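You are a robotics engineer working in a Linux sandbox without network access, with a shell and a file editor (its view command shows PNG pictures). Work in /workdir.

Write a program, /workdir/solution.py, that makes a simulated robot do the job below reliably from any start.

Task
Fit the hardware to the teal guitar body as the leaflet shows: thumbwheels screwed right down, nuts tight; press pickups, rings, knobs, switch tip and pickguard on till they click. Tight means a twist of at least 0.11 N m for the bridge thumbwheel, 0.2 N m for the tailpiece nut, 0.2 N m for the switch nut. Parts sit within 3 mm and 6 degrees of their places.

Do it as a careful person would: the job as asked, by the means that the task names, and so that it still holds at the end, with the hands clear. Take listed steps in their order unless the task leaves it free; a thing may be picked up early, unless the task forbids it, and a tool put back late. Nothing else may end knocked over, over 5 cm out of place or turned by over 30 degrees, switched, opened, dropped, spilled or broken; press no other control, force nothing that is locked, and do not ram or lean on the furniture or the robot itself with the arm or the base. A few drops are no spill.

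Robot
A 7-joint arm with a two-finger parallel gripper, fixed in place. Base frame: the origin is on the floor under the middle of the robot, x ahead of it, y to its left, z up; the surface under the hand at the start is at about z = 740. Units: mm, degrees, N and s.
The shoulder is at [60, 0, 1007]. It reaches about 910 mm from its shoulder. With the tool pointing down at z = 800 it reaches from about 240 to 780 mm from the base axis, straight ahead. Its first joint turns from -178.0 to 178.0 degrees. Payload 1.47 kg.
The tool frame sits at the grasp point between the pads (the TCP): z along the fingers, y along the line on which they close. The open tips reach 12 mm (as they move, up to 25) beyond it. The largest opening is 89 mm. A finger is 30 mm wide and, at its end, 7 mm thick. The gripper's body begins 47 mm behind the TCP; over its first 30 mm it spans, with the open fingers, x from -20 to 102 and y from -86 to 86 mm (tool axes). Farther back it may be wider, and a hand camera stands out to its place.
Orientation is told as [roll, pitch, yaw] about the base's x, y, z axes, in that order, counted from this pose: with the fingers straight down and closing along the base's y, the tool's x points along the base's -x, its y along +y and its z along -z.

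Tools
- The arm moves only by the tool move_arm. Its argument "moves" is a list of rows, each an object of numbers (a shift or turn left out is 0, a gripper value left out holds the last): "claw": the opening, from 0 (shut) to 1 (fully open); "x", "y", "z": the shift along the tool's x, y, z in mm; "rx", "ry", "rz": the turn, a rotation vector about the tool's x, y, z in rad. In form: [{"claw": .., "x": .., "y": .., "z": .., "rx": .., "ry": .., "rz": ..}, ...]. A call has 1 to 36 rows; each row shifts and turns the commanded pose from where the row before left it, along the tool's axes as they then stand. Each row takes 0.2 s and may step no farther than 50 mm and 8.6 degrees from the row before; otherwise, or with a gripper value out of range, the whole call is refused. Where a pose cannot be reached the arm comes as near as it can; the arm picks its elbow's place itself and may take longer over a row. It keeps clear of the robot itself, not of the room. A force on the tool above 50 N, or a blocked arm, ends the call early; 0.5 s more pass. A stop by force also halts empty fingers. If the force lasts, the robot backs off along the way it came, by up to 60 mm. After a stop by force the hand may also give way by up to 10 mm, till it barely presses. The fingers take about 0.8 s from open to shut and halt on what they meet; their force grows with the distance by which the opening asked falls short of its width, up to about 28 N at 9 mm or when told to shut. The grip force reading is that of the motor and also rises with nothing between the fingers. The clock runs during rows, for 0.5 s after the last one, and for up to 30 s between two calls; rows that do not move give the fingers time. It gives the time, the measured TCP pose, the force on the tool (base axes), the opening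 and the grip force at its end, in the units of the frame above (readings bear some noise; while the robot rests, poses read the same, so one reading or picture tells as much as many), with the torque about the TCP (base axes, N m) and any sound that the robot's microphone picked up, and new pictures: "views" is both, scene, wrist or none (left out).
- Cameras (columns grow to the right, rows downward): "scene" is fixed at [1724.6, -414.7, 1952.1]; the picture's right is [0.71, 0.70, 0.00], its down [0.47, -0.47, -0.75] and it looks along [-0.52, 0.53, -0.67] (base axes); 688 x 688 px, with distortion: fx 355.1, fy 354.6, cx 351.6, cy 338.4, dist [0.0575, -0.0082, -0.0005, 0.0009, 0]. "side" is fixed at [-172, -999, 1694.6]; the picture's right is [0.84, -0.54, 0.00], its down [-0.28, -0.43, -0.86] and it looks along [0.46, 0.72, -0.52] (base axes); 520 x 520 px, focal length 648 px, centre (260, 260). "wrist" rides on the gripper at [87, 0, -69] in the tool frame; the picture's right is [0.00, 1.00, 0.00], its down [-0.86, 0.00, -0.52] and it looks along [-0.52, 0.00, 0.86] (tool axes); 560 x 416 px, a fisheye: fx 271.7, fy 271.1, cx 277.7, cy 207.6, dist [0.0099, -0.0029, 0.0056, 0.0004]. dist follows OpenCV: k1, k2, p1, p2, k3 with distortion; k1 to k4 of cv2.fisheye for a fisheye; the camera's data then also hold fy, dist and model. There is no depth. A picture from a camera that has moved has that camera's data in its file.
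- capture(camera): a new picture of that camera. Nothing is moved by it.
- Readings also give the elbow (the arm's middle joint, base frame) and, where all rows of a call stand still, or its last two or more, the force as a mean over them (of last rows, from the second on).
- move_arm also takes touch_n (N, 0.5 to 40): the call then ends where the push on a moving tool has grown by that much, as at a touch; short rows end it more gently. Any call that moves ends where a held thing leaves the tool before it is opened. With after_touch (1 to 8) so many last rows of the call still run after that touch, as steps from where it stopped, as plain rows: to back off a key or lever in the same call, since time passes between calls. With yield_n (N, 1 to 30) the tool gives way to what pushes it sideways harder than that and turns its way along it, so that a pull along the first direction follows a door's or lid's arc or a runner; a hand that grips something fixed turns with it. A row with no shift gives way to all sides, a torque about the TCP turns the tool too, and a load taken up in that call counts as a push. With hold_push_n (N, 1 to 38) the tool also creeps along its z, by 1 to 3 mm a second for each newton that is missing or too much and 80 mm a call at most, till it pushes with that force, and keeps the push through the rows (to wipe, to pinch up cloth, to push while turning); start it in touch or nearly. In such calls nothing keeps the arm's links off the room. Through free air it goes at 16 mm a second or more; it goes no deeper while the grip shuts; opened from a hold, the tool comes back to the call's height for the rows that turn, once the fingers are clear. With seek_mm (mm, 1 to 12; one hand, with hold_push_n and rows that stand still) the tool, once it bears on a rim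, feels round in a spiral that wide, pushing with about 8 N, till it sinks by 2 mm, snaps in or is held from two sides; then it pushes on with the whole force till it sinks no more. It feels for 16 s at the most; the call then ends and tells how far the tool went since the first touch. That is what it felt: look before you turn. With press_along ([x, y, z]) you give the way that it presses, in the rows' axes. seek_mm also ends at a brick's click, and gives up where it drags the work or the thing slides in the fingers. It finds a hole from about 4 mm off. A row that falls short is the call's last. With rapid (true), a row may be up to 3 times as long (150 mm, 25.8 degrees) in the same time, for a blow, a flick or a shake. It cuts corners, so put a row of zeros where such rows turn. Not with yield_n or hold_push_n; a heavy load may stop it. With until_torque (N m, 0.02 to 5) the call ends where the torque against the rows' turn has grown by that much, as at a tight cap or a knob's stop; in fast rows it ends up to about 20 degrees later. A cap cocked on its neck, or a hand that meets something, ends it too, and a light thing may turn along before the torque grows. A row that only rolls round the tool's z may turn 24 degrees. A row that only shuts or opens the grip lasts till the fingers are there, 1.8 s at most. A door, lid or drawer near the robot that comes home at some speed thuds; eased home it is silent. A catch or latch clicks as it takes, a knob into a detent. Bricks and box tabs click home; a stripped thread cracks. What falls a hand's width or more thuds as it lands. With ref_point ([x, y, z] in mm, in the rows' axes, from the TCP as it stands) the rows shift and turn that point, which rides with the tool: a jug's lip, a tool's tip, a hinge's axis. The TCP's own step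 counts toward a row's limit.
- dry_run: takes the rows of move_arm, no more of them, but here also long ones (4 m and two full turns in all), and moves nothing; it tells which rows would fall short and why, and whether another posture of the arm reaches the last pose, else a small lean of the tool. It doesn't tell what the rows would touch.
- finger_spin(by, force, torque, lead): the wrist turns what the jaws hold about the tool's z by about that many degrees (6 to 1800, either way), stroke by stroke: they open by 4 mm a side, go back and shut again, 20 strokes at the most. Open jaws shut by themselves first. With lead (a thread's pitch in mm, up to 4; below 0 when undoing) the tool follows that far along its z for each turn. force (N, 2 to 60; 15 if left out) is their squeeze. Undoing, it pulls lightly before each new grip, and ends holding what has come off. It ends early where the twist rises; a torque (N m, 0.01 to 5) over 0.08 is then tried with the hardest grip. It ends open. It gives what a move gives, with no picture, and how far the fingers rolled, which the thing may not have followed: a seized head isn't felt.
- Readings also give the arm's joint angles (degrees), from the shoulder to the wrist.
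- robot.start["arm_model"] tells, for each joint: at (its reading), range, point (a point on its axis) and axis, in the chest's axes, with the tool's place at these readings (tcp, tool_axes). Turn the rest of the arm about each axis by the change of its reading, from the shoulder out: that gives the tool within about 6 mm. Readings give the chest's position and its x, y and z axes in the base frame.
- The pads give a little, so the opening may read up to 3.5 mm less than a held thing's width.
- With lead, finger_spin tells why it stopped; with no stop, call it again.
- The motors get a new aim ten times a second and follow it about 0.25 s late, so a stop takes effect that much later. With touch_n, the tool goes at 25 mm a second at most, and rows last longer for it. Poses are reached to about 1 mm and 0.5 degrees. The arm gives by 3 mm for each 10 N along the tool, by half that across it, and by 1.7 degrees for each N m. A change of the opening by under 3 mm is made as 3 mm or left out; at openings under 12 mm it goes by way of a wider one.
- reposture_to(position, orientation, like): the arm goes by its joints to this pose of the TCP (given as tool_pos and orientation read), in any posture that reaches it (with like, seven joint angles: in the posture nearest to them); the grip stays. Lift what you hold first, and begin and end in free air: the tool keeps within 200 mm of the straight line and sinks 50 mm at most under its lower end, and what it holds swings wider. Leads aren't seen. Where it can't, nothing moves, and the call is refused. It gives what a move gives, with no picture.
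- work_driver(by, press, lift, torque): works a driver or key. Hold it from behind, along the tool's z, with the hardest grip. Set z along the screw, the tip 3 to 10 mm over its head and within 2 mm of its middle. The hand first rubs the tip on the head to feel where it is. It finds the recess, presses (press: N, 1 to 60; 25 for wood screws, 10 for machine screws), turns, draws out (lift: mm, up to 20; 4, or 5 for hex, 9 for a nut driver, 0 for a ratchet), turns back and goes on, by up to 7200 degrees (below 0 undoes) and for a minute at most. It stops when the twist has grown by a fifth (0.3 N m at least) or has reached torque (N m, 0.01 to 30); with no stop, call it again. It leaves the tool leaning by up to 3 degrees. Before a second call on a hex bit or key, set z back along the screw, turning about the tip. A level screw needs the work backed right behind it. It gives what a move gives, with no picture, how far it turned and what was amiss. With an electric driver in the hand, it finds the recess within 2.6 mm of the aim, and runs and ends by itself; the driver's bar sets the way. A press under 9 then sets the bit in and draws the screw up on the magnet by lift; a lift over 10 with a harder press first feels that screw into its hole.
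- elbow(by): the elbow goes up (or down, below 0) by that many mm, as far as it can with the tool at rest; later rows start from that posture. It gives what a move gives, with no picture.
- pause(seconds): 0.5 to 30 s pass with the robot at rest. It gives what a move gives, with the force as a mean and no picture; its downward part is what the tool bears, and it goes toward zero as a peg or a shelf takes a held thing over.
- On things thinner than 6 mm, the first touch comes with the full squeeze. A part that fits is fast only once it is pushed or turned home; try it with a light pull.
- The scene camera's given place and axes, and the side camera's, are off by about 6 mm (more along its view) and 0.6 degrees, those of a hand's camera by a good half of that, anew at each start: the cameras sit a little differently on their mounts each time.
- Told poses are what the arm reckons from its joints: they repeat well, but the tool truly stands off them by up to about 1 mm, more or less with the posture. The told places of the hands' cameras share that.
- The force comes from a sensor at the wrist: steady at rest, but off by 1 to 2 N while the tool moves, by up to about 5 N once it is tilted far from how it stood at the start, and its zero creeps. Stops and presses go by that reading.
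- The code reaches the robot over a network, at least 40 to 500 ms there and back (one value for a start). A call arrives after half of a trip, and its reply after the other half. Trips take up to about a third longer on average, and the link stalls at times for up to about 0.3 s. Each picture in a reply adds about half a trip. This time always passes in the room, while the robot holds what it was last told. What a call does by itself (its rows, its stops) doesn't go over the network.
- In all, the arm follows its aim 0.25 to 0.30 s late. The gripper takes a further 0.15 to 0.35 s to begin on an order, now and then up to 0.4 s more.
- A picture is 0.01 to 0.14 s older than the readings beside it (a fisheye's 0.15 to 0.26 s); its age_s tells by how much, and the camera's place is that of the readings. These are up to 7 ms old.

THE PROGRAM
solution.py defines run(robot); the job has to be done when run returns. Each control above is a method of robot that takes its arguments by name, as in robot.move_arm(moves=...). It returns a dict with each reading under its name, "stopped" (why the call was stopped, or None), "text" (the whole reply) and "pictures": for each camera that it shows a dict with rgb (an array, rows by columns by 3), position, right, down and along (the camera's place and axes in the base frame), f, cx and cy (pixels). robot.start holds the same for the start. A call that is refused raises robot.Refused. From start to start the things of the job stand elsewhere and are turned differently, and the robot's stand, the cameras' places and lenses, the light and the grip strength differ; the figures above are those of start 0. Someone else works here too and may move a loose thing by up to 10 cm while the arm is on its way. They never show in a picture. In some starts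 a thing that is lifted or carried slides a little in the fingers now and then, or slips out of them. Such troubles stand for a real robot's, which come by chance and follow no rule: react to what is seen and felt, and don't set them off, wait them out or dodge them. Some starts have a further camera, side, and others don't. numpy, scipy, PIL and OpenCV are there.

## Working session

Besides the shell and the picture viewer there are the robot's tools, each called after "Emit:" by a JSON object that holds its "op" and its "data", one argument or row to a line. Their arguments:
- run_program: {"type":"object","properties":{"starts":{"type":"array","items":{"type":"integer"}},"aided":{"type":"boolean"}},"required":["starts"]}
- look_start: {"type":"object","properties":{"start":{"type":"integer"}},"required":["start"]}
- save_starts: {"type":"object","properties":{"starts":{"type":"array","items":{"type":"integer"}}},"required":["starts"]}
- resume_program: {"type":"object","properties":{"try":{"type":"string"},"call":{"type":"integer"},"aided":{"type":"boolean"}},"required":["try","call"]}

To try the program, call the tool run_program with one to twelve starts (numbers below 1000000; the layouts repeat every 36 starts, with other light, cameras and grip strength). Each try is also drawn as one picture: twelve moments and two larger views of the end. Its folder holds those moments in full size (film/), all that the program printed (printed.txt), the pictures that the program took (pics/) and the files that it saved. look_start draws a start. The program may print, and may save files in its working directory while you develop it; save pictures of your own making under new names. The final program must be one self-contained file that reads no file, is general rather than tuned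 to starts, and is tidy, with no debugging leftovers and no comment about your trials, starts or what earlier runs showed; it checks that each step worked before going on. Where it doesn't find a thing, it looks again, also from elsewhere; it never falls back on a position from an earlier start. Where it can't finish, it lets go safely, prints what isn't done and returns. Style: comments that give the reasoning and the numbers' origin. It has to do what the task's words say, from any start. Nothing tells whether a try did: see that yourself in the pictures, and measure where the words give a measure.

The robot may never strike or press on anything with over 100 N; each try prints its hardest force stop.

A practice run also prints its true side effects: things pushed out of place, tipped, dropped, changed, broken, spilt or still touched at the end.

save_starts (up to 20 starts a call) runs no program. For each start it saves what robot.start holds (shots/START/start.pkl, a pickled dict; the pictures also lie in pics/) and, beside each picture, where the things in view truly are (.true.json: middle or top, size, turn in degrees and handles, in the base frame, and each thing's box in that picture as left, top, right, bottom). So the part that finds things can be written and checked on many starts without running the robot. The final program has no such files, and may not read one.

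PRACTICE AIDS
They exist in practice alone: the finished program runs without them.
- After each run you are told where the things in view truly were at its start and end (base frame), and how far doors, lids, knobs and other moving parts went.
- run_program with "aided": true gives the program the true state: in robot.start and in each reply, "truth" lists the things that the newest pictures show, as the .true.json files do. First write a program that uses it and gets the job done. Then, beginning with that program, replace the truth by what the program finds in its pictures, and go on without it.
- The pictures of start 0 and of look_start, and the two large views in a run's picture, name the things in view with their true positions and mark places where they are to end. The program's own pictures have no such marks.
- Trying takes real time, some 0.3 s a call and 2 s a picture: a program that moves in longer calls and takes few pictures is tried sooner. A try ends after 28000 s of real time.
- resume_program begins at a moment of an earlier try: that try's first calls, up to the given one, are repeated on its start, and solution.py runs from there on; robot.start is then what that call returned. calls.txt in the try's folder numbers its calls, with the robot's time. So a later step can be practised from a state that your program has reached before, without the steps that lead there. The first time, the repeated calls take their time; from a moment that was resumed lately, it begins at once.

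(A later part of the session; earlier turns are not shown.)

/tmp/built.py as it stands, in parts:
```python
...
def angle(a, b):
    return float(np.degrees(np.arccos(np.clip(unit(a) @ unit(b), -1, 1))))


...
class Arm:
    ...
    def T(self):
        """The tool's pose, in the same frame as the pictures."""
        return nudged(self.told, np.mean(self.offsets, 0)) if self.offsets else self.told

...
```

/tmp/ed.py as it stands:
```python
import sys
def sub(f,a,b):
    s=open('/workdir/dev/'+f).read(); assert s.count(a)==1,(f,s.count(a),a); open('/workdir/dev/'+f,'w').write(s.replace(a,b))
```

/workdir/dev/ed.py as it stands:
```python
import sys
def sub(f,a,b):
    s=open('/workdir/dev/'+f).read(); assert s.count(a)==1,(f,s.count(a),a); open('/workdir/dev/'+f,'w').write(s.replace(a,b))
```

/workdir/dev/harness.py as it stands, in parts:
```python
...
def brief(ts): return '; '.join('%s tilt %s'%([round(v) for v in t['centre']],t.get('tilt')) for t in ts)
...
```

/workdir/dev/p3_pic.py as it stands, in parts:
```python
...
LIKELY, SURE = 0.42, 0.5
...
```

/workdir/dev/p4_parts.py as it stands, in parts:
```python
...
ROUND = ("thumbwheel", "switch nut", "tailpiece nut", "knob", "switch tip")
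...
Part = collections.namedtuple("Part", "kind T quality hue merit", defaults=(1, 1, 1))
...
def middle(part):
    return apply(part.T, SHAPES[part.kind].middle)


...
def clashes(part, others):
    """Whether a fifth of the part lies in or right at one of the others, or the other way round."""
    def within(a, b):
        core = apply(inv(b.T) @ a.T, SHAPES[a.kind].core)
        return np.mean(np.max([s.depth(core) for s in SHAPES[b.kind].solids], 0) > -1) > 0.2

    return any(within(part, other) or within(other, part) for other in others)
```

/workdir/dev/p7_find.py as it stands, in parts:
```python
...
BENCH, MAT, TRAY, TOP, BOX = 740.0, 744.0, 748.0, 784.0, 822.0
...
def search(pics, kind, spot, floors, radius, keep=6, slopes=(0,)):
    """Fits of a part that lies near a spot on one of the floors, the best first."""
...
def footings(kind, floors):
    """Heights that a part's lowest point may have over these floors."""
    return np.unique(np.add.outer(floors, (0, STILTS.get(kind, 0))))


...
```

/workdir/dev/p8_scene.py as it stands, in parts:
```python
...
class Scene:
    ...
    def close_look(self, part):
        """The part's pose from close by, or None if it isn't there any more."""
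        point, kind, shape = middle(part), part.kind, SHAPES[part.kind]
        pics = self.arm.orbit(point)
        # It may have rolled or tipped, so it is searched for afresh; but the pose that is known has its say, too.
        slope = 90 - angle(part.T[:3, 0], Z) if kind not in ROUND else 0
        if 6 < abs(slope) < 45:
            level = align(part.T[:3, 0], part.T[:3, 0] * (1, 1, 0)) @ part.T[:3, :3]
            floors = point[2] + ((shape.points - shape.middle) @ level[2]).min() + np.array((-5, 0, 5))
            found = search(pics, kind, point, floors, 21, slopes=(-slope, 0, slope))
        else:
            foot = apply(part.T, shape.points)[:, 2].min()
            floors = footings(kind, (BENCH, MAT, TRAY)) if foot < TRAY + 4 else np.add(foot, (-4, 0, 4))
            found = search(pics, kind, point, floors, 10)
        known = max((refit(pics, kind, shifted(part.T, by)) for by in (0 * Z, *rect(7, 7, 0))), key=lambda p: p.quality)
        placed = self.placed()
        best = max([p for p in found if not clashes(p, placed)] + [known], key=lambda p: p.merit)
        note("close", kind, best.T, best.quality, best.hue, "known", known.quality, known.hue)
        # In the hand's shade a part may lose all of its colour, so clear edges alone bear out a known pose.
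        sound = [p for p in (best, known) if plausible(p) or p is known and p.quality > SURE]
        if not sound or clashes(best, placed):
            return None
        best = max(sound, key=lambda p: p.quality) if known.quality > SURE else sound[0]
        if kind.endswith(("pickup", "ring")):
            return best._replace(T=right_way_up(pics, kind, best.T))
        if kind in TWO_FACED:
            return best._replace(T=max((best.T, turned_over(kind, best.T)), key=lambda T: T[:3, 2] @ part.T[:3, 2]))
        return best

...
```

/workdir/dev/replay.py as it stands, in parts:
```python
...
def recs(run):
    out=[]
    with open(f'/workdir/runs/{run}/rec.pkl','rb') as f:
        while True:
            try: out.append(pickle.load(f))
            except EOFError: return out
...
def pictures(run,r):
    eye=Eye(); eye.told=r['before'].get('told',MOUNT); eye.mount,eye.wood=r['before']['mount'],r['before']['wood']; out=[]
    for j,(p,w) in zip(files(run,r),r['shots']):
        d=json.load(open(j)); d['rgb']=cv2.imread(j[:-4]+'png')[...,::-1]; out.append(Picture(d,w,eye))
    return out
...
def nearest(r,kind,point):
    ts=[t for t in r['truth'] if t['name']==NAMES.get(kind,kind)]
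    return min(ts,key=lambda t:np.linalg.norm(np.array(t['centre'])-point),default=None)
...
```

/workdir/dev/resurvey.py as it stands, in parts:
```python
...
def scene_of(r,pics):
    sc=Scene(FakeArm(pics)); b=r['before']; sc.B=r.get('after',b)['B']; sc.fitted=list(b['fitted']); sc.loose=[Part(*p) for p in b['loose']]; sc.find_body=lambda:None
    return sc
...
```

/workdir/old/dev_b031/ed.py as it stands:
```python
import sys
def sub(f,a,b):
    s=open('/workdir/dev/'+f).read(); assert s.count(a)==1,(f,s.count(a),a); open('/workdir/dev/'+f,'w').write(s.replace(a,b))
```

```bash
cd /workdir; cat dev/harness.py | head -120; grep -n "SURE\b.*=\|LIKELY.*=" dev/p[123]*.py; cat dev/evall.py; nproc; free -g; df -h /workdir | tail -1
```

```text
"development harness: logs notes and calls"
import os; os.environ['OMP_NUM_THREADS']=os.environ['OPENBLAS_NUM_THREADS']='1'
import sys, time, pickle, traceback, fcntl, resource
from p9_job import *
import p8_scene
cv2.setNumThreads(1)
np.set_printoptions(precision=2,suppress=True,linewidth=250)
def show(T): return np.r_[T[:3,3],Rotation.from_matrix(T[:3,:3]).as_euler('xyz',degrees=True)]
def fmt(t):
    if isinstance(t,np.ndarray) and t.shape==(4,4): return '('+' '.join('%.1f'%v for v in show(t))+')'
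    if isinstance(t,np.ndarray): return '['+' '.join('%.1f'%v for v in t.ravel())+']'
    if isinstance(t,(float,np.floating)): return '%.2f'%t
    return str(t)
NAMES={'bridge':'guitar bridge','thumbwheel':'bridge thumbwheel','ring':'pickup ring','knob':'dome knob'}
def truth_of(tap,kind=None,last=18):
    out={}
    for tr in tap.truths[-last:]:
        for t in tr:
            if kind is None or t['name']==NAMES.get(kind,kind): out[(t['name'],)+tuple(np.round(np.array(t['centre'])/3))]=t
    return list(out.values())
def brief(ts): return '; '.join('%s tilt %s'%([round(v) for v in t['centre']],t.get('tilt')) for t in ts)
def record(job,tap,what,k0,before,**more):
    with open('rec.pkl','ab') as f: pickle.dump(dict(what=what,n=tap.n,shots=tap.shots[k0:],before=before,truth=truth_of(tap,None,len(tap.shots)-k0),**more),f)
def tapped(job,tap):
    "records surveys and close looks for replay"
    sc=job.scene; survey,close=sc.survey,sc.close_look
    def small():
        d=state(job); d.pop('land'); d.pop('tall'); d.pop('offsets'); return d
    job.kind=None; locate=sc.locate
    def l2(kind): job.kind=kind; return locate(kind)
    sc.locate=l2
    def s2(sought):
        k0,b=len(tap.shots),small(); survey(sought); record(job,tap,'survey',k0,b,wanted=dict(sc.wanted()),after=small(),kind=job.kind)
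        if job.kind: note('truth',job.kind,brief(truth_of(tap,job.kind)))
    def c2(part,*a):
        k0,b=len(tap.shots),small(); r=close(part,*a); record(job,tap,'close',k0,b,part=tuple(part),result=r and tuple(r))
        ts=sorted(truth_of(tap,part.kind,3),key=lambda t:np.linalg.norm(t['centre']-middle(r or part)))[:1]
        if ts and (not r or np.linalg.norm(ts[0]['centre']-middle(r))>2.5 or abs((ts[0].get('tilt') or 0)-angle(r.T[:3,2],Z))>6): note('  MISMATCH',brief(ts),r and (middle(r).round(),round(angle(r.T[:3,2],Z))))
        return r
    sc.survey,sc.close_look=s2,c2
class Tap:
    "counts and logs the robot's calls"
    def __init__(s,robot,log): s.r=robot; s.start=robot.start; s.Refused=robot.Refused; s.n=0; s.t=0; s.log=log; s.last=robot.start; s.truth=robot.start.get('truth'); s.shots=[]; s.truths=[]; s.all=open('all.txt','w',buffering=1)
    def __getattr__(s,name):
        def f(**kw):
            try: r=getattr(s.r,name)(**kw)
            except s.Refused as e: print(f'#{s.n} {name} REFUSED {e}',file=s.log); raise
            s.n+=1; s.t=r.get('time_s',s.t)
            if name=='capture':
                s.truth=r.get('truth'); s.shots.append((list(r['pictures']['wrist']['position']),s.last['grip_width'])); s.truths=s.truths[-17:]+[s.truth or []]; return r
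            s.last=r
            print(f"#{s.n} t{s.t:.0f} {name} n={len(kw.get('moves',()))} {' '.join(f'{k}={v}' for k,v in kw.items() if k not in ('moves','position','orientation','like','press_along'))} p={fmt(np.array(r['tool_pos']))} o={fmt(np.array(r['orientation']))} F={fmt(np.array(r['force']))} w={r['grip_width']} {str(r['stopped'] or '')[:60]}",file=s.all)
            extra=[l for l in r['text'].split('\n') if l and not l.startswith(('time_s','tool_pos','orientation','force','mean force','torque','grip','joint','elbow','chest','truth','stops so far')) and 'as was asked' not in l and 'shut on nothing' not in l]
            if extra: print(f"#{s.n} t{s.t:.0f} {name} p={fmt(np.array(r['tool_pos']))} F={fmt(np.array(r['force']))} w={r['grip_width']}",' | '.join(extra)[:260].replace('; the commanded pose is now the measured one',''),file=s.log)
            return r
        return f
def begin(robot):
    log=open('log.txt','w',buffering=1); tap=Tap(robot,log); t0=time.time()
    def hook(*a):
        if a[0]=='=====': a[-1] and save(a[-1],tap); a=a[:-1]+('real %.0f cpu %.0f MB %d'%(time.time()-t0,time.process_time(),resource.getrusage(0).ru_maxrss//1024),)
        if a[0]=='hand':
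            T=a[-1]; m=apply(T,SHAPES[a[1]].middle); near=sorted(tap.truth or [],key=lambda t:np.linalg.norm(t['centre']-m))
            a=a[:-1]+((np.array(near[0]['centre'])-m,near[0]['tilt']) if near and np.linalg.norm(near[0]['centre']-m)<25 else ())
        print(f'#{tap.n} t{tap.t:.0f}',*map(fmt,a),file=log)
    NOTES.append(hook)
    return tap,log
def state(job):
    sc=job.scene
    return dict(told=job.arm.eye.told,mount=job.arm.eye.mount,wood=job.arm.eye.wood,offsets=job.arm.offsets[-20:],B=sc.B,fitted=list(sc.fitted),loose=[tuple(p) for p in sc.loose],land=sc.land.astype('float16'),tall=job.arm.tall)
def save(job,tap): pickle.dump(state(job),open(f'state{tap.n:04d}.pkl','wb'))
def restore(job,path):
    d=pickle.load(open(path,'rb')); sc=job.scene; a=job.arm
    a.eye.told=d.get('told',MOUNT); a.eye.mount,a.eye.wood,a.offsets,sc.B,sc.fitted,sc.land,a.tall=d['mount'],d['wood'],d['offsets'],d['B'],d['fitted'],d['land'].astype(float),d['tall']; sc.loose=[Part(*p) for p in d['loose']]
def start_number(): return int(os.getcwd().split('start')[-1].split('_')[0])
def runpic(run,n,state,width=88.8):
    import json
    d=json.load(open(f'/workdir/runs/{run}/pics/{n:03d}_wrist.json')); d['rgb']=cv2.imread(f'/workdir/runs/{run}/pics/{n:03d}_wrist.png')[...,::-1]
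    eye=Eye(); eye.mount,eye.wood=state['mount'],state['wood']; return Picture(d,width,eye)
def logged_run(robot,cap=6000):
    "the plain job, with logs"
    import p9_job
    tap,log=begin(robot); sys.stdout=log; J=p9_job.Job; t0=time.time()
    class Logged(J):
        def __init__(s,r):
            J.__init__(s,r); tapped(s,tap); locate=s.scene.locate
            def capped(kind):
                if tap.t>cap or time.time()-t0>2.2*cap: raise Lost('OVER')
                return locate(kind)
            s.scene.locate=capped
    p9_job.Job=Logged; p9_job.run(tap); note('=====','end',None)
dev/p3_pic.py:131:LIKELY, SURE = 0.42, 0.5
"fresh surveys on recorded pictures: misses and ghosts.  usage: evall.py tag part(0/1) glob..."
from resurvey import *
import p8_scene
def wood_of(run,r):
    st=r['before']; d=json.load(open(f'/workdir/runs/{run}/pics/001_wrist.json')); d['rgb']=cv2.imread(f'/workdir/runs/{run}/pics/001_wrist.png')[...,::-1]
    eye=Eye(); return wood_colour(Picture(d,88.8,eye)) if 'wood_colour' in globals() else st['wood']
def one(run,r,fresh=True):
    r=dict(r,before=dict(r['before'],wood=wood_of(run,r)))
    sc,t=again(run,r,fresh)
    after=dict(B=sc.B,loose=[tuple(p) for p in sc.loose],fitted=sc.fitted)
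    return sc,t,check(r,after)
if __name__=='__main__':
    tag,part=sys.argv[1],int(sys.argv[2]); runs=sorted(os.path.basename(d) for g in sys.argv[3:] for d in glob.glob('/workdir/runs/'+g))
    for run in runs[part::2]:
        rs=[r for r in recs(run) if r['what']=='survey']
        if not rs: continue
        sc,t,(missed,ghosts,lack)=one(run,rs[0])
        print(run[:3],run[9:],'%.0fs'%t,'low',sum(p.quality<SURE for p in sc.loose),'| miss',*missed,'| ghost',*[g[:4] for g in ghosts],'| lack',lack,flush=True)
2
               total        used        free      shared  buff/cache   available
Mem:               3           0           3           0           0           3
Swap:              0           0           0
/dev/vda        252G   13G   69G  15% /
```

```bash
cd /workdir; grep -h -B1 MISMATCH runs/029_*/log.txt runs/030_*/log.txt runs/031_*/log.txt | grep -v '^--' | cut -c1-170 | head -120; echo; grep -h " close " runs/03[01]_*/log.txt | awk '{q=$(NF-4); n++; if (q<0.5) w++} END {print n, w}'
```

```text
#76 t131 close tailpiece (727.2 291.2 748.3 -0.9 0.0 91.3) 0.21 0.18 known 0.17 0.16
#76 t131   MISMATCH [725, 368, 756] tilt 0 None
#132 t266 close switch nut (351.6 -0.3 740.5 8.2 1.9 3.3) 0.60 0.97 known 0.60 0.96
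#132 t266   MISMATCH [352, -1, 744] tilt 0 (array([352.,  -1., 745.]), 8)
#106 t196 close switch nut (472.7 309.4 745.7 31.0 1.1 0.8) 0.52 0.97 known 0.52 0.97
#106 t196   MISMATCH [472, 307, 749] tilt 25 (array([473., 307., 749.]), 31)
#135 t247 close switch nut (351.1 -0.1 739.8 -0.8 10.0 -0.3) 0.60 0.95 known 0.60 0.95
#135 t247   MISMATCH [351, 0, 744] tilt 0 (array([352.,  -0., 744.]), 10)
#163 t296 close switch nut (352.0 121.8 740.4 -6.1 7.1 -0.2) 0.56 0.93 known 0.56 0.93
#163 t296   MISMATCH [352, 123, 744] tilt 0 (array([353., 122., 745.]), 9)
#243 t584 close bridge (338.6 18.1 752.8 176.1 2.0 81.6) 0.20 0.02 known 0.15 0.02
#243 t584   MISMATCH [379, 66, 747] tilt 0 None
#452 t1088 close tailpiece nut (563.0 517.8 764.3 113.9 -1.2 172.8) 0.33 0.27 known 0.27 0.03
#452 t1088   MISMATCH [582, 526, 748] tilt 13 None
#1180 t2556 close knob (301.7 361.4 739.7 0.1 -0.4 106.0) 0.82 0.66 known 0.81 0.66
#1180 t2556   MISMATCH [520, 193, 800] tilt 0 (array([302., 361., 749.]), 0)
#790 t2069 close knob (401.9 210.6 740.2 0.7 0.4 -1.3) 0.82 0.60 known 0.82 0.59
#790 t2069   MISMATCH [478, 380, 751] tilt 90 (array([402., 211., 750.]), 1)
#855 t2179 close knob (536.6 247.0 748.8 -0.3 -0.4 0.3) 0.64 0.81 known 0.64 0.79
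#855 t2179   MISMATCH [478, 380, 751] tilt 90 (array([537., 247., 758.]), 0)
#121 t317 close thumbwheel (481.1 325.1 753.9 64.8 0.1 56.3) 0.23 0.00 known 0.14 0.00
#121 t317   MISMATCH [518, 249, 752] tilt 0 None
#404 t1243 marks 1.66 0.50
#404 t1243   MISMATCH [512, -365, 761] tilt 0 (array([ 510., -365.,  763.]), 1)
#458 t1337 marks 0.43 0.07
#458 t1337   MISMATCH [512, -305, 761] tilt 0 (array([ 510., -305.,  762.]), 0)
#576 t1562 marks 0.11 0.07
#576 t1562   MISMATCH [364, -400, 753] tilt 0 (array([ 362., -399.,  754.]), 0)
#860 t2152 close ring (611.7 -5.4 796.3 24.3 -5.3 174.3) 0.21 0.00 known 0.21 0.00
#860 t2152   MISMATCH [363, 21, 765] tilt 90 None
#1218 t2875 marks 0.58 0.23
#1218 t2875   MISMATCH [346, -148, 748] tilt 5 (array([ 344., -147.,  749.]), 4)
#196 t511 close bridge (761.9 -322.5 756.2 98.5 -1.2 90.7) 0.39 0.60 known 0.38 0.53
#196 t511   MISMATCH [683, 405, 755] tilt 0 None
#205 t525 close bridge (804.0 116.3 781.9 19.0 -1.0 75.5) 0.28 0.24 known 0.32 0.08
#205 t525   MISMATCH [683, 405, 755] tilt 0 None
#214 t538 close bridge (851.1 71.3 790.3 92.6 -1.9 -93.9) 0.35 0.86 known 0.25 0.73
#214 t538   MISMATCH [683, 405, 755] tilt 0 None
#223 t550 close bridge (813.1 115.2 808.6 85.7 1.4 -90.4) 0.36 0.57 known 0.34 0.11
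#223 t550   MISMATCH [683, 405, 755] tilt 0 None
#274 t645 close bridge (761.7 -327.3 756.3 95.7 0.1 90.0) 0.39 0.54 known 0.35 0.40
#274 t645   MISMATCH [683, 405, 755] tilt 0 None
#284 t661 close bridge (853.3 -135.5 751.7 24.2 -3.6 97.8) 0.42 0.72 known 0.37 0.67
#284 t661   MISMATCH [683, 405, 755] tilt 0 (array([ 856., -135.,  758.]), 24)
#294 t676 close ring (886.0 -111.3 780.3 10.6 -37.0 6.6) 0.35 0.54 known 0.37 0.45
#294 t676   MISMATCH [662, -280, 752] tilt 0 None
#304 t691 close bridge (878.5 -139.7 773.5 7.1 -28.4 165.5) 0.38 0.64 known 0.38 0.64
#304 t691   MISMATCH [683, 405, 755] tilt 0 None
#512 t1191 close tailpiece nut (411.3 -151.1 740.2 1.4 -5.9 3.7) 0.75 0.70 known 0.75 0.70
#512 t1191   MISMATCH [410, -151, 746] tilt 0 (array([ 411., -151.,  747.]), 6)
#569 t1443 close bridge pickup (809.3 114.7 783.9 5.3 -0.1 92.0) 0.31 0.41 known 0.28 0.50
#569 t1443   MISMATCH [471, -309, 753] tilt 0 None
#576 t1452 close bridge pickup (775.7 139.4 823.1 91.9 -1.2 92.9) 0.31 0.32 known 0.31 0.32
#576 t1452   MISMATCH [471, -309, 753] tilt 0 None
#628 t1551 close bridge pickup (859.2 -138.2 743.9 12.6 0.0 92.3) 0.39 0.49 known 0.39 0.49
#628 t1551   MISMATCH [471, -309, 753] tilt 0 None
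#722 t1733 close bridge pickup (863.5 -149.5 761.5 14.1 2.2 -94.0) 0.33 0.45 known 0.33 0.44
#722 t1733   MISMATCH [471, -309, 753] tilt 0 None
#732 t1747 close bridge pickup (864.3 -141.7 740.7 4.2 -3.0 92.4) 0.41 0.47 known 0.41 0.47
#732 t1747   MISMATCH [471, -309, 753] tilt 0 None
#75 t123 close thumbwheel (475.0 372.1 751.9 23.0 -3.4 -52.4) 0.16 0.00 known 0.09 0.00
#75 t123   MISMATCH [512, 319, 752] tilt 0 None
#916 t2070 close knob (356.0 305.4 739.9 0.5 -0.0 52.9) 0.77 0.74 known 0.77 0.70
#916 t2070   MISMATCH [520, 143, 800] tilt 0 (array([356., 305., 749.]), 0)
#956 t2132 close knob (537.6 304.2 748.2 0.6 -0.0 5.0) 0.61 0.94 known 0.61 0.94
#956 t2132   MISMATCH [520, 143, 800] tilt 0 (array([538., 304., 757.]), 1)
#724 t1641 close switch nut (497.9 246.7 739.9 6.0 3.7 -50.5) 0.68 0.86 known 0.67 0.84
#724 t1641   MISMATCH [497, 247, 744] tilt 0 (array([498., 246., 744.]), 7)
#778 t1864 close knob (386.6 295.1 740.3 -0.6 -0.9 159.8) 0.79 0.65 known 0.79 0.64
#778 t1864   MISMATCH [358, 438, 749] tilt 0 (array([387., 295., 750.]), 1)
#819 t1933 close knob (403.9 354.3 740.0 0.6 -1.3 100.4) 0.80 0.65 known 0.80 0.65
#819 t1933   MISMATCH [358, 438, 749] tilt 0 (array([404., 354., 749.]), 2)
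#359 t920 close tailpiece nut (343.6 -252.4 772.7 44.8 -10.0 -56.6) 0.17 0.23 known 0.17 0.23
#359 t920   MISMATCH [573, 136, 800] tilt 0 None
#408 t1006 close tailpiece nut (768.2 111.1 810.0 114.6 -0.9 -94.9) 0.32 0.55 known 0.30 0.35
#408 t1006   MISMATCH [573, 136, 800] tilt 0 None
#457 t1090 close tailpiece nut (602.2 128.4 775.9 42.1 -3.7 162.7) 0.30 0.65 known 0.31 0.34
#457 t1090   MISMATCH [573, 136, 800] tilt 0 None
#178 t390 close thumbwheel (474.0 458.4 755.5 86.9 -0.0 2.0) 0.42 0.45 known 0.38 0.37
#178 t390   MISMATCH [577, 49, 791] tilt 0 None
#229 t461 close thumbwheel (474.6 458.1 755.0 88.1 -3.2 2.7) 0.42 0.71 known 0.31 0.63
#229 t461   MISMATCH [577, 49, 791] tilt 0 (array([475., 454., 755.]), 88)
#253 t504 close thumbwheel (477.4 458.0 748.3 71.4 -1.3 -3.2) 0.39 0.84 known 0.37 0.74
#253 t504   MISMATCH [577, 49, 791] tilt 0 None
#304 t573 close thumbwheel (532.4 450.7 755.0 94.7 0.4 -178.2) 0.38 0.32 known 0.29 0.35
#304 t573   MISMATCH [577, 49, 791] tilt 0 None
#355 t645 close thumbwheel (545.3 450.0 753.8 94.5 0.4 -178.1) 0.38 0.67 known 0.36 0.66
#355 t645   MISMATCH [577, 49, 791] tilt 0 None
#405 t722 close thumbwheel (542.0 29.2 784.5 1.1 0.3 2.2) 0.69 0.67 known 0.69 0.62
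#405 t722   MISMATCH [542, 29, 788] tilt 180 (array([542.,  29., 789.]), 1)
#1349 t3201 close knob (414.0 281.5 739.9 2.0 -0.7 51.9) 0.76 0.64 known 0.77 0.61
#1349 t3201   MISMATCH [392, 410, 749] tilt 0 (array([414., 281., 749.]), 2)
#1430 t3339 close knob (532.1 323.5 748.2 0.2 0.1 -2.7) 0.65 0.93 known 0.64 0.92
#1430 t3339   MISMATCH [520, 52, 800] tilt 0 (array([532., 323., 758.]), 0)
#746 t1838 close knob (403.2 342.4 740.3 1.3 0.6 0.9) 0.74 0.65 known 0.73 0.63
#746 t1838   MISMATCH [333, 422, 749] tilt 0 (array([403., 342., 750.]), 1)
#826 t1965 close knob (333.0 319.5 740.4 0.3 -1.0 103.5) 0.80 0.77 known 0.80 0.77
#826 t1965   MISMATCH [519, 102, 800] tilt 0 (array([333., 319., 750.]), 1)
#898 t2087 close switch tip (354.1 10.0 745.6 83.4 -10.8 -14.0) 0.61 0.99 known 0.60 0.99
#898 t2087   MISMATCH [351, 0, 746] tilt 90 (array([351.,   0., 747.]), 84)
#913 t2097 close knob (373.1 300.7 740.4 0.5 -1.9 103.0) 0.75 0.76 known 0.75 0.76
#913 t2097   MISMATCH [390, 420, 749] tilt 0 (array([373., 300., 750.]), 2)
#1004 t2234 close knob (538.3 303.4 748.6 0.7 -0.5 0.7) 0.56 0.95 known 0.56 0.95
#1004 t2234   MISMATCH [518, 102, 800] tilt 0 (array([538., 303., 758.]), 1)
#75 t127 close thumbwheel (475.6 402.8 755.3 92.2 0.8 172.9) 0.28 0.00 known 0.17 0.00
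#75 t127   MISMATCH [545, 423, 752] tilt 0 None
#1006 t2080 close switch nut (353.8 74.5 739.7 6.1 1.6 0.3) 0.60 0.96 known 0.60 0.96
#1006 t2080   MISMATCH [353, 74, 744] tilt 0 (array([354.,  74., 744.]), 6)
#1060 t2322 close knob (411.4 408.1 740.0 0.7 -0.6 101.7) 0.79 0.70 known 0.79 0.70
#1060 t2322   MISMATCH [398, 520, 749] tilt 0 (array([411., 408., 749.]), 1)
#1145 t2453 close knob (539.4 353.1 748.3 0.4 -0.1 0.2) 0.67 0.96 known 0.66 0.92
#1145 t2453   MISMATCH [519, 153, 800] tilt 0 (array([539., 353., 758.]), 0)
#684 t1779 close switch nut (505.9 259.0 743.5 9.4 -7.8 52.4) 0.55 0.96 known 0.52 0.96
#684 t1779   MISMATCH [507, 256, 749] tilt 23 (array([506., 258., 748.]), 12)
#713 t1835 close switch nut (352.9 31.8 740.1 -0.1 -4.9 -1.7) 0.56 0.92 known 0.57 0.91
#713 t1835   MISMATCH [353, 31, 744] tilt 0 (array([352.,  32., 744.]), 9)
#765 t2100 close knob (410.8 314.9 740.7 1.3 -0.1 51.2) 0.75 0.77 known 0.75 0.76
#765 t2100   MISMATCH [393, 423, 749] tilt 0 (array([411., 315., 750.]), 1)
#849 t2255 close knob (532.0 303.7 749.3 2.1 0.1 -2.7) 0.56 0.92 known 0.56 0.86
#849 t2255   MISMATCH [519, 99, 800] tilt 0 (array([532., 303., 759.]), 2)

602 37
```

```bash
cd /workdir/dev; cat resurvey.py | head -40; cat > /tmp/a.py <<'E'
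from ed import sub
sub('p8_scene.py','''            found = search(pics, kind, point, floors, 10)
        known =''','''            found = search(pics, kind, point, floors, 10)
        if kind not in ROUND and found[0].quality < SURE:
            # A weak match may be a mere overlap with a long part that has been moved, or lies lower than was thought.
            wider = search(pics, kind, point, footings(kind, (BENCH, MAT, TRAY)), 39)
            found += [p for p in wider if p.quality > SURE and not clashes(p, self.loose)]
        known =''')
E
python - < /tmp/a.py; git diff 2>/dev/null | head -0; sed -n '/def close_look/,/def locate/p' p8_scene.py
```

```text
"runs the survey again on recorded pictures"
from evs import *
class FakeArm:
    def __init__(s,pics): s.p=list(pics); s.eye=pics[0].eye; s.bumps=[]
    def orbit(s,*a): out,s.p=s.p[:3],s.p[3:]; return out
def scene_of(r,pics):
    sc=Scene(FakeArm(pics)); b=r['before']; sc.B=r.get('after',b)['B']; sc.fitted=list(b['fitted']); sc.loose=[Part(*p) for p in b['loose']]; sc.find_body=lambda:None
    return sc
def again(run,r,fresh=False):
    sc=scene_of(r,pictures(run,r)); t=time.time()
    if fresh: sc.loose=[]
    else: sc.loose=[p for p in sc.loose if p.kind!=r['kind']]
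    wanted=collections.Counter(r['wanted'])
    if not fresh: wanted=collections.Counter(p.kind for p in sc.loose)+collections.Counter({r['kind']:wanted[r['kind']]})
    sc.wanted=lambda:wanted; sc.survey(r['kind'])
    return sc,time.time()-t
if __name__=='__main__':
    for c in sys.argv[1:]:
        k,n=c.split(':'); run=glob.glob('/workdir/runs/02[1-9]_start'+k)[0].split('/')[-1]; r=[r for r in recs(run) if r['what']=='survey' and r['n']==int(n)][0]
        sc,t=again(run,r); kind=r['kind']
        print(c,kind,'%.0fs'%t,'truth',brief([t for t in r['truth'] if t['name']==NAMES.get(kind,kind)]),'||',*[f"{middle(p).round().astype(int).tolist()} t{angle(p.T[:3,2],Z):.0f} q{p.quality:.2f} h{p.hue:.2f};" for p in sc.loose if p.kind==kind],flush=True)
    def close_look(self, part):
        """The part's pose from close by, or None if it isn't there any more."""
        point, kind, shape = middle(part), part.kind, SHAPES[part.kind]
        pics = self.arm.orbit(point)
        # It may have rolled or tipped, so it is searched for afresh; but the pose that is known has its say, too.
        slope = 90 - angle(part.T[:3, 0], Z) if kind not in ROUND else 0
        if 6 < abs(slope) < 45:
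            level = align(part.T[:3, 0], part.T[:3, 0] * (1, 1, 0)) @ part.T[:3, :3]
            floors = point[2] + ((shape.points - shape.middle) @ level[2]).min() + np.array((-5, 0, 5))
            found = search(pics, kind, point, floors, 21, slopes=(-slope, 0, slope))
        else:
            foot = apply(part.T, shape.points)[:, 2].min()
            floors = footings(kind, (BENCH, MAT, TRAY)) if foot < TRAY + 4 else np.add(foot, (-4, 0, 4))
            found = search(pics, kind, point, floors, 10)
        if kind not in ROUND and found[0].quality < SURE:
            # A weak match may be a mere overlap with a long part that has been moved, or lies lower than was thought.
            wider = search(pics, kind, point, footings(kind, (BENCH, MAT, TRAY)), 39)
            found += [p for p in wider if p.quality > SURE and not clashes(p, self.loose)]
        known = max((refit(pics, kind, shifted(part.T, by)) for by in (0 * Z, *rect(7, 7, 0))), key=lambda p: p.quality)
        placed = self.placed()
        best = max([p for p in found if not clashes(p, placed)] + [known], key=lambda p: p.merit)
        note("close", kind, best.T, best.quality, best.hue, "known", known.quality, known.hue)
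        # In the hand's shade a part may lose all of its colour, so clear edges alone bear out a known pose.
        sound = [p for p in (best, known) if plausible(p) or p is known and p.quality > SURE]
        if not sound or clashes(best, placed):
            return None
        best = max(sound, key=lambda p: p.quality) if known.quality > SURE else sound[0]
        if kind.endswith(("pickup", "ring")):
            return best._replace(T=right_way_up(pics, kind, best.T))
        if kind in TWO_FACED:
            return best._replace(T=max((best.T, turned_over(kind, best.T)), key=lambda T: T[:3, 2] @ part.T[:3, 2]))
        return best

    def locate(self, kind):
```

```bash
cd /workdir/dev; cat > /tmp/a.py <<'E'
from resurvey import *
import glob
def close_again(run,r):
    pics=pictures(run,r); sc=scene_of(r,pics); part=Part(*r['part']); t=time.time()
    out=sc.close_look(part); return out,time.time()-t
for d in sorted(glob.glob('/workdir/runs/029_*')+glob.glob('/workdir/runs/03[01]_*')):
    run=d.split('/')[-1]
    if not os.path.exists(d+'/rec.pkl'): continue
    for r in recs(run):
        if r['what']!='close' or r['part'][0] in ROUND: continue
        if r['result'] is not None and r['result'][2]>=0.5: continue
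        try: out,t=close_again(run,r)
        except Exception as e: print(run,r['n'],'ERR',e); continue
        old=r['result'] and Part(*r['result']); kind=r['part'][0]
        tr=nearest(r,kind,middle(out or Part(*r['part'])))
        f=lambda p: p and '%s t%.0f q%.2f'%(middle(p).round().astype(int).tolist(),angle(p.T[:3,2],Z),p.quality)
        print(run,r['n'],kind,'%.0fs'%t,'old',f(old),'new',f(out),'truth',tr and brief([tr]),flush=True)
E
python - < /tmp/a.py
```

```text
029_start554 76 tailpiece 1s old None new None truth [725, 368, 756] tilt 0
030_start1001 243 bridge 1s old None new None truth [379, 66, 747] tilt 0
030_start1006 860 ring 2s old None new None truth [363, 21, 765] tilt 90
030_start1007 196 bridge 1s old None new None truth [683, 405, 755] tilt 0
030_start1007 205 bridge 2s old None new [839, 135, 752] t92 q0.50 truth [683, 405, 755] tilt 0
030_start1007 214 bridge 3s old None new None truth [683, 405, 755] tilt 0
030_start1007 223 bridge 2s old None new None truth [683, 405, 755] tilt 0
030_start1007 274 bridge 1s old None new None truth [683, 405, 755] tilt 0
030_start1007 284 bridge 2s old [856, -135, 758] t24 q0.42 new [856, -135, 758] t24 q0.42 truth [683, 405, 755] tilt 0
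030_start1007 294 ring 3s old None new None truth [662, -280, 752] tilt 0
030_start1007 304 bridge 2s old None new None truth [683, 405, 755] tilt 0
030_start1007 569 bridge pickup 1s old None new None truth [471, -309, 753] tilt 0
030_start1007 576 bridge pickup 1s old None new None truth [471, -309, 753] tilt 0
030_start1007 628 bridge pickup 1s old None new None truth [471, -309, 753] tilt 0
030_start1007 722 bridge pickup 2s old None new None truth [471, -309, 753] tilt 0
030_start1007 732 bridge pickup 1s old None new None truth [471, -309, 753] tilt 0
030_start1040 399 middle pickup 3s old [425, -248, 754] t92 q0.50 new [425, -248, 754] t92 q0.50 truth [425, -249, 753] tilt 91
031_start1011 172 tailpiece 2s old [712, 338, 753] t178 q0.43 new [712, 358, 756] t0 q0.57 truth [712, 359, 756] tilt 0
031_start1011 204 tailpiece 2s old [398, -31, 758] t5 q0.48 new [396, -39, 749] t175 q0.53 truth [398, -31, 748] tilt 180
031_start1012 213 bridge 2s old None new [672, 352, 754] t1 q0.74 truth [672, 352, 755] tilt 0
031_start1016 157 tailpiece 3s old [624, 282, 756] t0 q0.47 new [624, 282, 756] t0 q0.47 truth [625, 282, 756] tilt 0
031_start1044 171 tailpiece 2s old None new None truth [680, 358, 756] tilt 0
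```

```bash
cd /workdir; cat dev/build.py; python dev/build.py /tmp/tidy.py; wc /tmp/tidy.py; sed -n 1,245p /tmp/tidy.py
```

```text
"joins p1..p9 into one file"
import re,glob,sys
out=[]
for f in sorted(glob.glob('/workdir/dev/p[0-9]_*.py')):
    lines=[l for l in open(f).read().split('\n') if not re.match(r'from p\d_\w+ import \*',l) and not l.rstrip().endswith('# dev') and not re.match(r'\s*note\(',l)]
    out.append('\n'.join(lines).strip('\n'))
s=re.sub(r'\n{4,}','\n\n\n','\n\n\n'.join(out))+'\n'
compile(s,'solution.py','exec'); open(sys.argv[1] if len(sys.argv)>1 else '/workdir/solution.py','w').write(s); print(s.count('\n'),'lines; longest',max(map(len,s.split('\n'))))
2003 lines; longest 128
  2003  14241 102738 /tmp/tidy.py
"""Fits the hardware to the teal guitar body, in the order of the leaflet.

All seeing is done with the wrist camera. Colour gives the rough place of a thing; its exact pose comes from
fitting the edges of its known shape to pictures from several sides. Each part is taken (and first stood upright
on the bench if it lies otherwise), measured again in the fingers, lowered onto its seat by feel, and then screwed,
pressed or laid. A step counts as done only when a twist, a click or a look says so; else it is tried again.

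Units are mm, degrees and N. A pose is a 4 by 4 matrix. A part's own frame has x along its length, z up, and its
origin under its middle; the body's has y along the strings, away from the neck, and its origin on the top face.
"""
import collections
import functools
import itertools
import re

import cv2
import numpy as np
from scipy import ndimage
from scipy.linalg import block_diag
from scipy.spatial import ConvexHull
from scipy.spatial.distance import cdist
from scipy.spatial.transform import Rotation


# ---------------------------------------------------------------- Poses

X, Y, Z = np.eye(3)


def turn(axis, degrees):
    """Rotation matrix about a unit axis."""
    return cv2.Rodrigues(np.radians(degrees) * np.asarray(axis, float))[0]


def rotvec(R):
    return Rotation.from_matrix(R).as_rotvec()


def pose(p=(0, 0, 0), R=np.eye(3)):
    T = np.eye(4)
    T[:3, :3], T[:3, 3] = R, p
    return T


def inv(T):
    return pose(-T[:3, :3].T @ T[:3, 3], T[:3, :3].T)


def apply(T, points):
    return np.asarray(points, float) @ T[:3, :3].T + T[:3, 3]


def shifted(T, by):
    """The pose moved by a vector of the frame that it is given in."""
    return pose(T[:3, 3] + by, T[:3, :3])


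def nudged(T, step):
    """The pose shifted by step[:3] and turned about its own origin by step[3:] (rad)."""
    return pose(T[:3, 3] + step[:3], cv2.Rodrigues(np.array(step[3:6], float))[0] @ T[:3, :3])


def nudge_between(A, B):
    """The step that nudges pose A into pose B."""
    return np.r_[B[:3, 3] - A[:3, 3], rotvec(B[:3, :3] @ A[:3, :3].T)]


def gap(A, B):
    """Distance and angle between two poses."""
    return np.linalg.norm(A[:3, 3] - B[:3, 3]), np.degrees(np.linalg.norm(rotvec(A[:3, :3].T @ B[:3, :3])))


def unit(v):
    return v / np.maximum(np.linalg.norm(v, axis=-1, keepdims=True), 1e-9)


def angle(a, b):
    return float(np.degrees(np.arccos(np.clip(unit(a) @ unit(b), -1, 1))))


def align(a, b):
    """The smallest rotation that takes direction a to direction b."""
    axis = np.cross(a, b)
    if np.linalg.norm(axis) < 1e-6:
        axis = np.cross(a, X if abs(a[0]) < 0.7 else Y)
    return turn(unit(axis), angle(a, b))


def ramp(value, none, full):
    """A soft threshold: 0 at `none` and beyond, 1 at `full` and beyond."""
    return np.clip((value - none) / (full - none), 0, 1)


# ---------------------------------------------------------------- Shapes

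def circle(radius, z, at=(0, 0), n=32):
    a = np.arange(n) * 2 * np.pi / n
    return np.c_[at[0] + radius * np.cos(a), at[1] + radius * np.sin(a), np.full(n, z)]


def rect(x_size, y_size, z, at=(0, 0), cut=0.0):
    """Corners of a rectangle at height z; `cut` chamfers them."""
    a, b = x_size / 2, y_size / 2
    half = [(a, cut - b), (a, b - cut), (a - cut, b), (cut - a, b)] if cut else [(a, -b), (a, b)]
    xy = np.r_[half, -np.array(half)] + at
    return np.c_[xy, np.full(len(xy), z)]


def block(x_size, y_size, z0, z1, at=(0, 0), cut=0.0):
    return np.r_[rect(x_size, y_size, z0, at, cut), rect(x_size, y_size, z1, at, cut)]


def rod(diameter, z0, z1, at=(0, 0)):
    return np.r_[circle(diameter / 2, z0, at), circle(diameter / 2, z1, at)]


def disc(diameter, z, at=(0, 0), facing=1):
    """A round mark (a hole, pole or cap) on a face that looks up (1) or down (-1)."""
    return circle(diameter / 2, z, at, 16), facing * Z


def bores(diameter, top, places=((0, 0),)):
    """The marks of holes that go right through a part."""
    return [disc(diameter, z, at, facing) for at in places for z, facing in ((top, 1), (0, -1))]


class Solid:
    """A convex piece, kept as its corners, face planes and edges."""

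    def __init__(self, corners):
        hull = ConvexHull(corners)
        self.corners = corners[hull.vertices]
        self.planes = np.unique(hull.equations.round(5), axis=0)
        self.middle = (corners.min(0) + corners.max(0)) / 2
        self.radius = np.linalg.norm(corners - self.middle, axis=1).max()
        self.edges = []
        normals = hull.equations[:, :3]
        for i, (face, neighbours) in enumerate(zip(hull.simplices, hull.neighbors)):
            for k, j in enumerate(neighbours):
                if j > i and normals[i] @ normals[j] < 0.9999:
                    a, b = corners[np.delete(face, k)]
                    self.edges.append((a, b, normals[i], normals[j]))

    def depth(self, points):
        """How far points lie inside (below 0: about that far outside)."""
        return -(points @ self.planes[:, :3].T + self.planes[:, 3]).max(-1)

    def hides(self, points, eye, margin):
        """Whether the piece, grown by `margin`, lies between the points and the eye."""
        rays = eye - points
        t = np.clip(((self.middle - points) * rays).sum(1) / (rays * rays).sum(1), 0, 1)
        near = np.linalg.norm(points + t[:, None] * rays - self.middle, axis=1) < self.radius + 2 * abs(margin)
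        # Only rays that come near are clipped against the planes; what is left of a ray lies inside.
        height = points[near] @ self.planes[:, :3].T + self.planes[:, 3] - margin
        rate = rays[near] @ self.planes[:, :3].T
        cross = -height / np.where(np.abs(rate) < 1e-9, 1e-9, rate)
        enter = np.where(rate < -1e-9, cross, 0).max(1)
        leave = np.where(rate < -1e-9, 1, cross).min(1)
        near[near] = np.maximum(enter, 0) < np.minimum(leave, 1)
        return near


class Shape:
    """A rigid thing: convex pieces, and outlines drawn on its faces.

    `points` sample all of its edges, `step` apart; `core` are points well inside it.
    """

    def __init__(self, pieces=(), marks=(), step=2.0):
        self.solids, self.marks = [Solid(np.asarray(p, float)) for p in pieces], marks
        # An edge of over 30 degrees shows as a crease; the facets of a round side show only as its silhouette.
        edges = [e + (e[2] @ e[3] < 0.85,) for s in self.solids for e in s.edges]
        for line, normal in marks:
            edges += [(a, b, normal, normal, True) for a, b in zip(line, np.roll(line, -1, 0))]
        rows = []
        for a, b, n1, n2, sharp in edges:
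            count = max(1, round(np.linalg.norm(b - a) / step))
            for k in range(count):
                rows.append(np.r_[a + (b - a) * (k + 0.5) / count, (b - a) / count, n1, n2, sharp])
        rows = np.array(rows)
        self.points, self.spans, self.side1, self.side2 = np.split(rows[:, :12], 4, axis=1)
        self.sharp = rows[:, 12] > 0
        low, high = self.points.min(0), self.points.max(0)
        self.middle = (low + high) / 2
        inside = np.random.default_rng(0).uniform(low, high, (1000, 3))
        self.core = inside[np.max([s.depth(inside) for s in self.solids], 0) > 0.8][:60]

    def hides(self, points, eye, margin=-0.15):
        """Whether the shape covers the points; the slight shrinking keeps it from covering its own edges."""
        hidden = np.zeros(len(points), bool)
        for solid in self.solids:
            hidden |= solid.hides(points, eye, margin)
        return hidden

    def facing(self, eye):
        """Indices of the edge samples that face the eye: creases, marks and the silhouette."""
        rays = unit(eye - self.points)
        f1, f2 = (rays * self.side1).sum(1), (rays * self.side2).sum(1)
        return np.flatnonzero(np.where(self.sharp, np.maximum(f1, f2) > 0.1, f1 * f2 < 0))

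    def seen_from(self, eye):
        index = self.facing(eye)
        return index[~self.hides(self.points[index], eye)]


def joined(placed):
    """One shape made of several, given as (shape, pose)."""
    return Shape([apply(T, solid.corners) for shape, T in placed for solid in shape.solids],
                 [(apply(T, line), T[:3, :3] @ normal) for shape, T in placed for line, normal in shape.marks])


def finger_reach(width):
    """How far the tips lie beyond the TCP: they swing on 55 mm links, which gives 12 mm when open and 25 at most."""
    return np.sqrt(55 ** 2 - (width / 2 - 8.5) ** 2) - 29.85


@functools.lru_cache(None)
def finger_shape(width):
    """Both fingers in the tool frame: a 30 by 7 mm plate, a rib behind it, and the links above."""
    tip, pieces = finger_reach(width), []
    for side in (1, -1):
        inner = side * width / 2
        pieces += [block(30, 7, tip - 40, tip, (0, inner + side * 3.5)),
                   block(20, 13, tip - 40, tip - 16, (0, inner + side * 6.5)),
                   np.r_[rect(34, 20, tip - 36, (0, inner + side * 16)), rect(40, 66, -60, (0, side * 47))]]
    return Shape(pieces, step=1000)


def fingertips(width):
    """The last millimetre of both fingers."""
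    tip = finger_reach(width)
    return Shape([block(30, 7, tip - 1, tip, (0, side * (width / 2 + 3.5))) for side in (1, -1)], step=1000)


# ---------------------------------------------------------------- Pictures

# Where the wrist camera is meant to sit on the tool: it looks 31 degrees in from the tool's z.
MOUNT = pose((86.66, 0, -69.38), turn(Y, -31.14) @ np.c_[Y, -X, Z])
COLUMNS = 560


class Eye:
    """What has to be learnt of the wrist camera."""

    def __init__(self):
```

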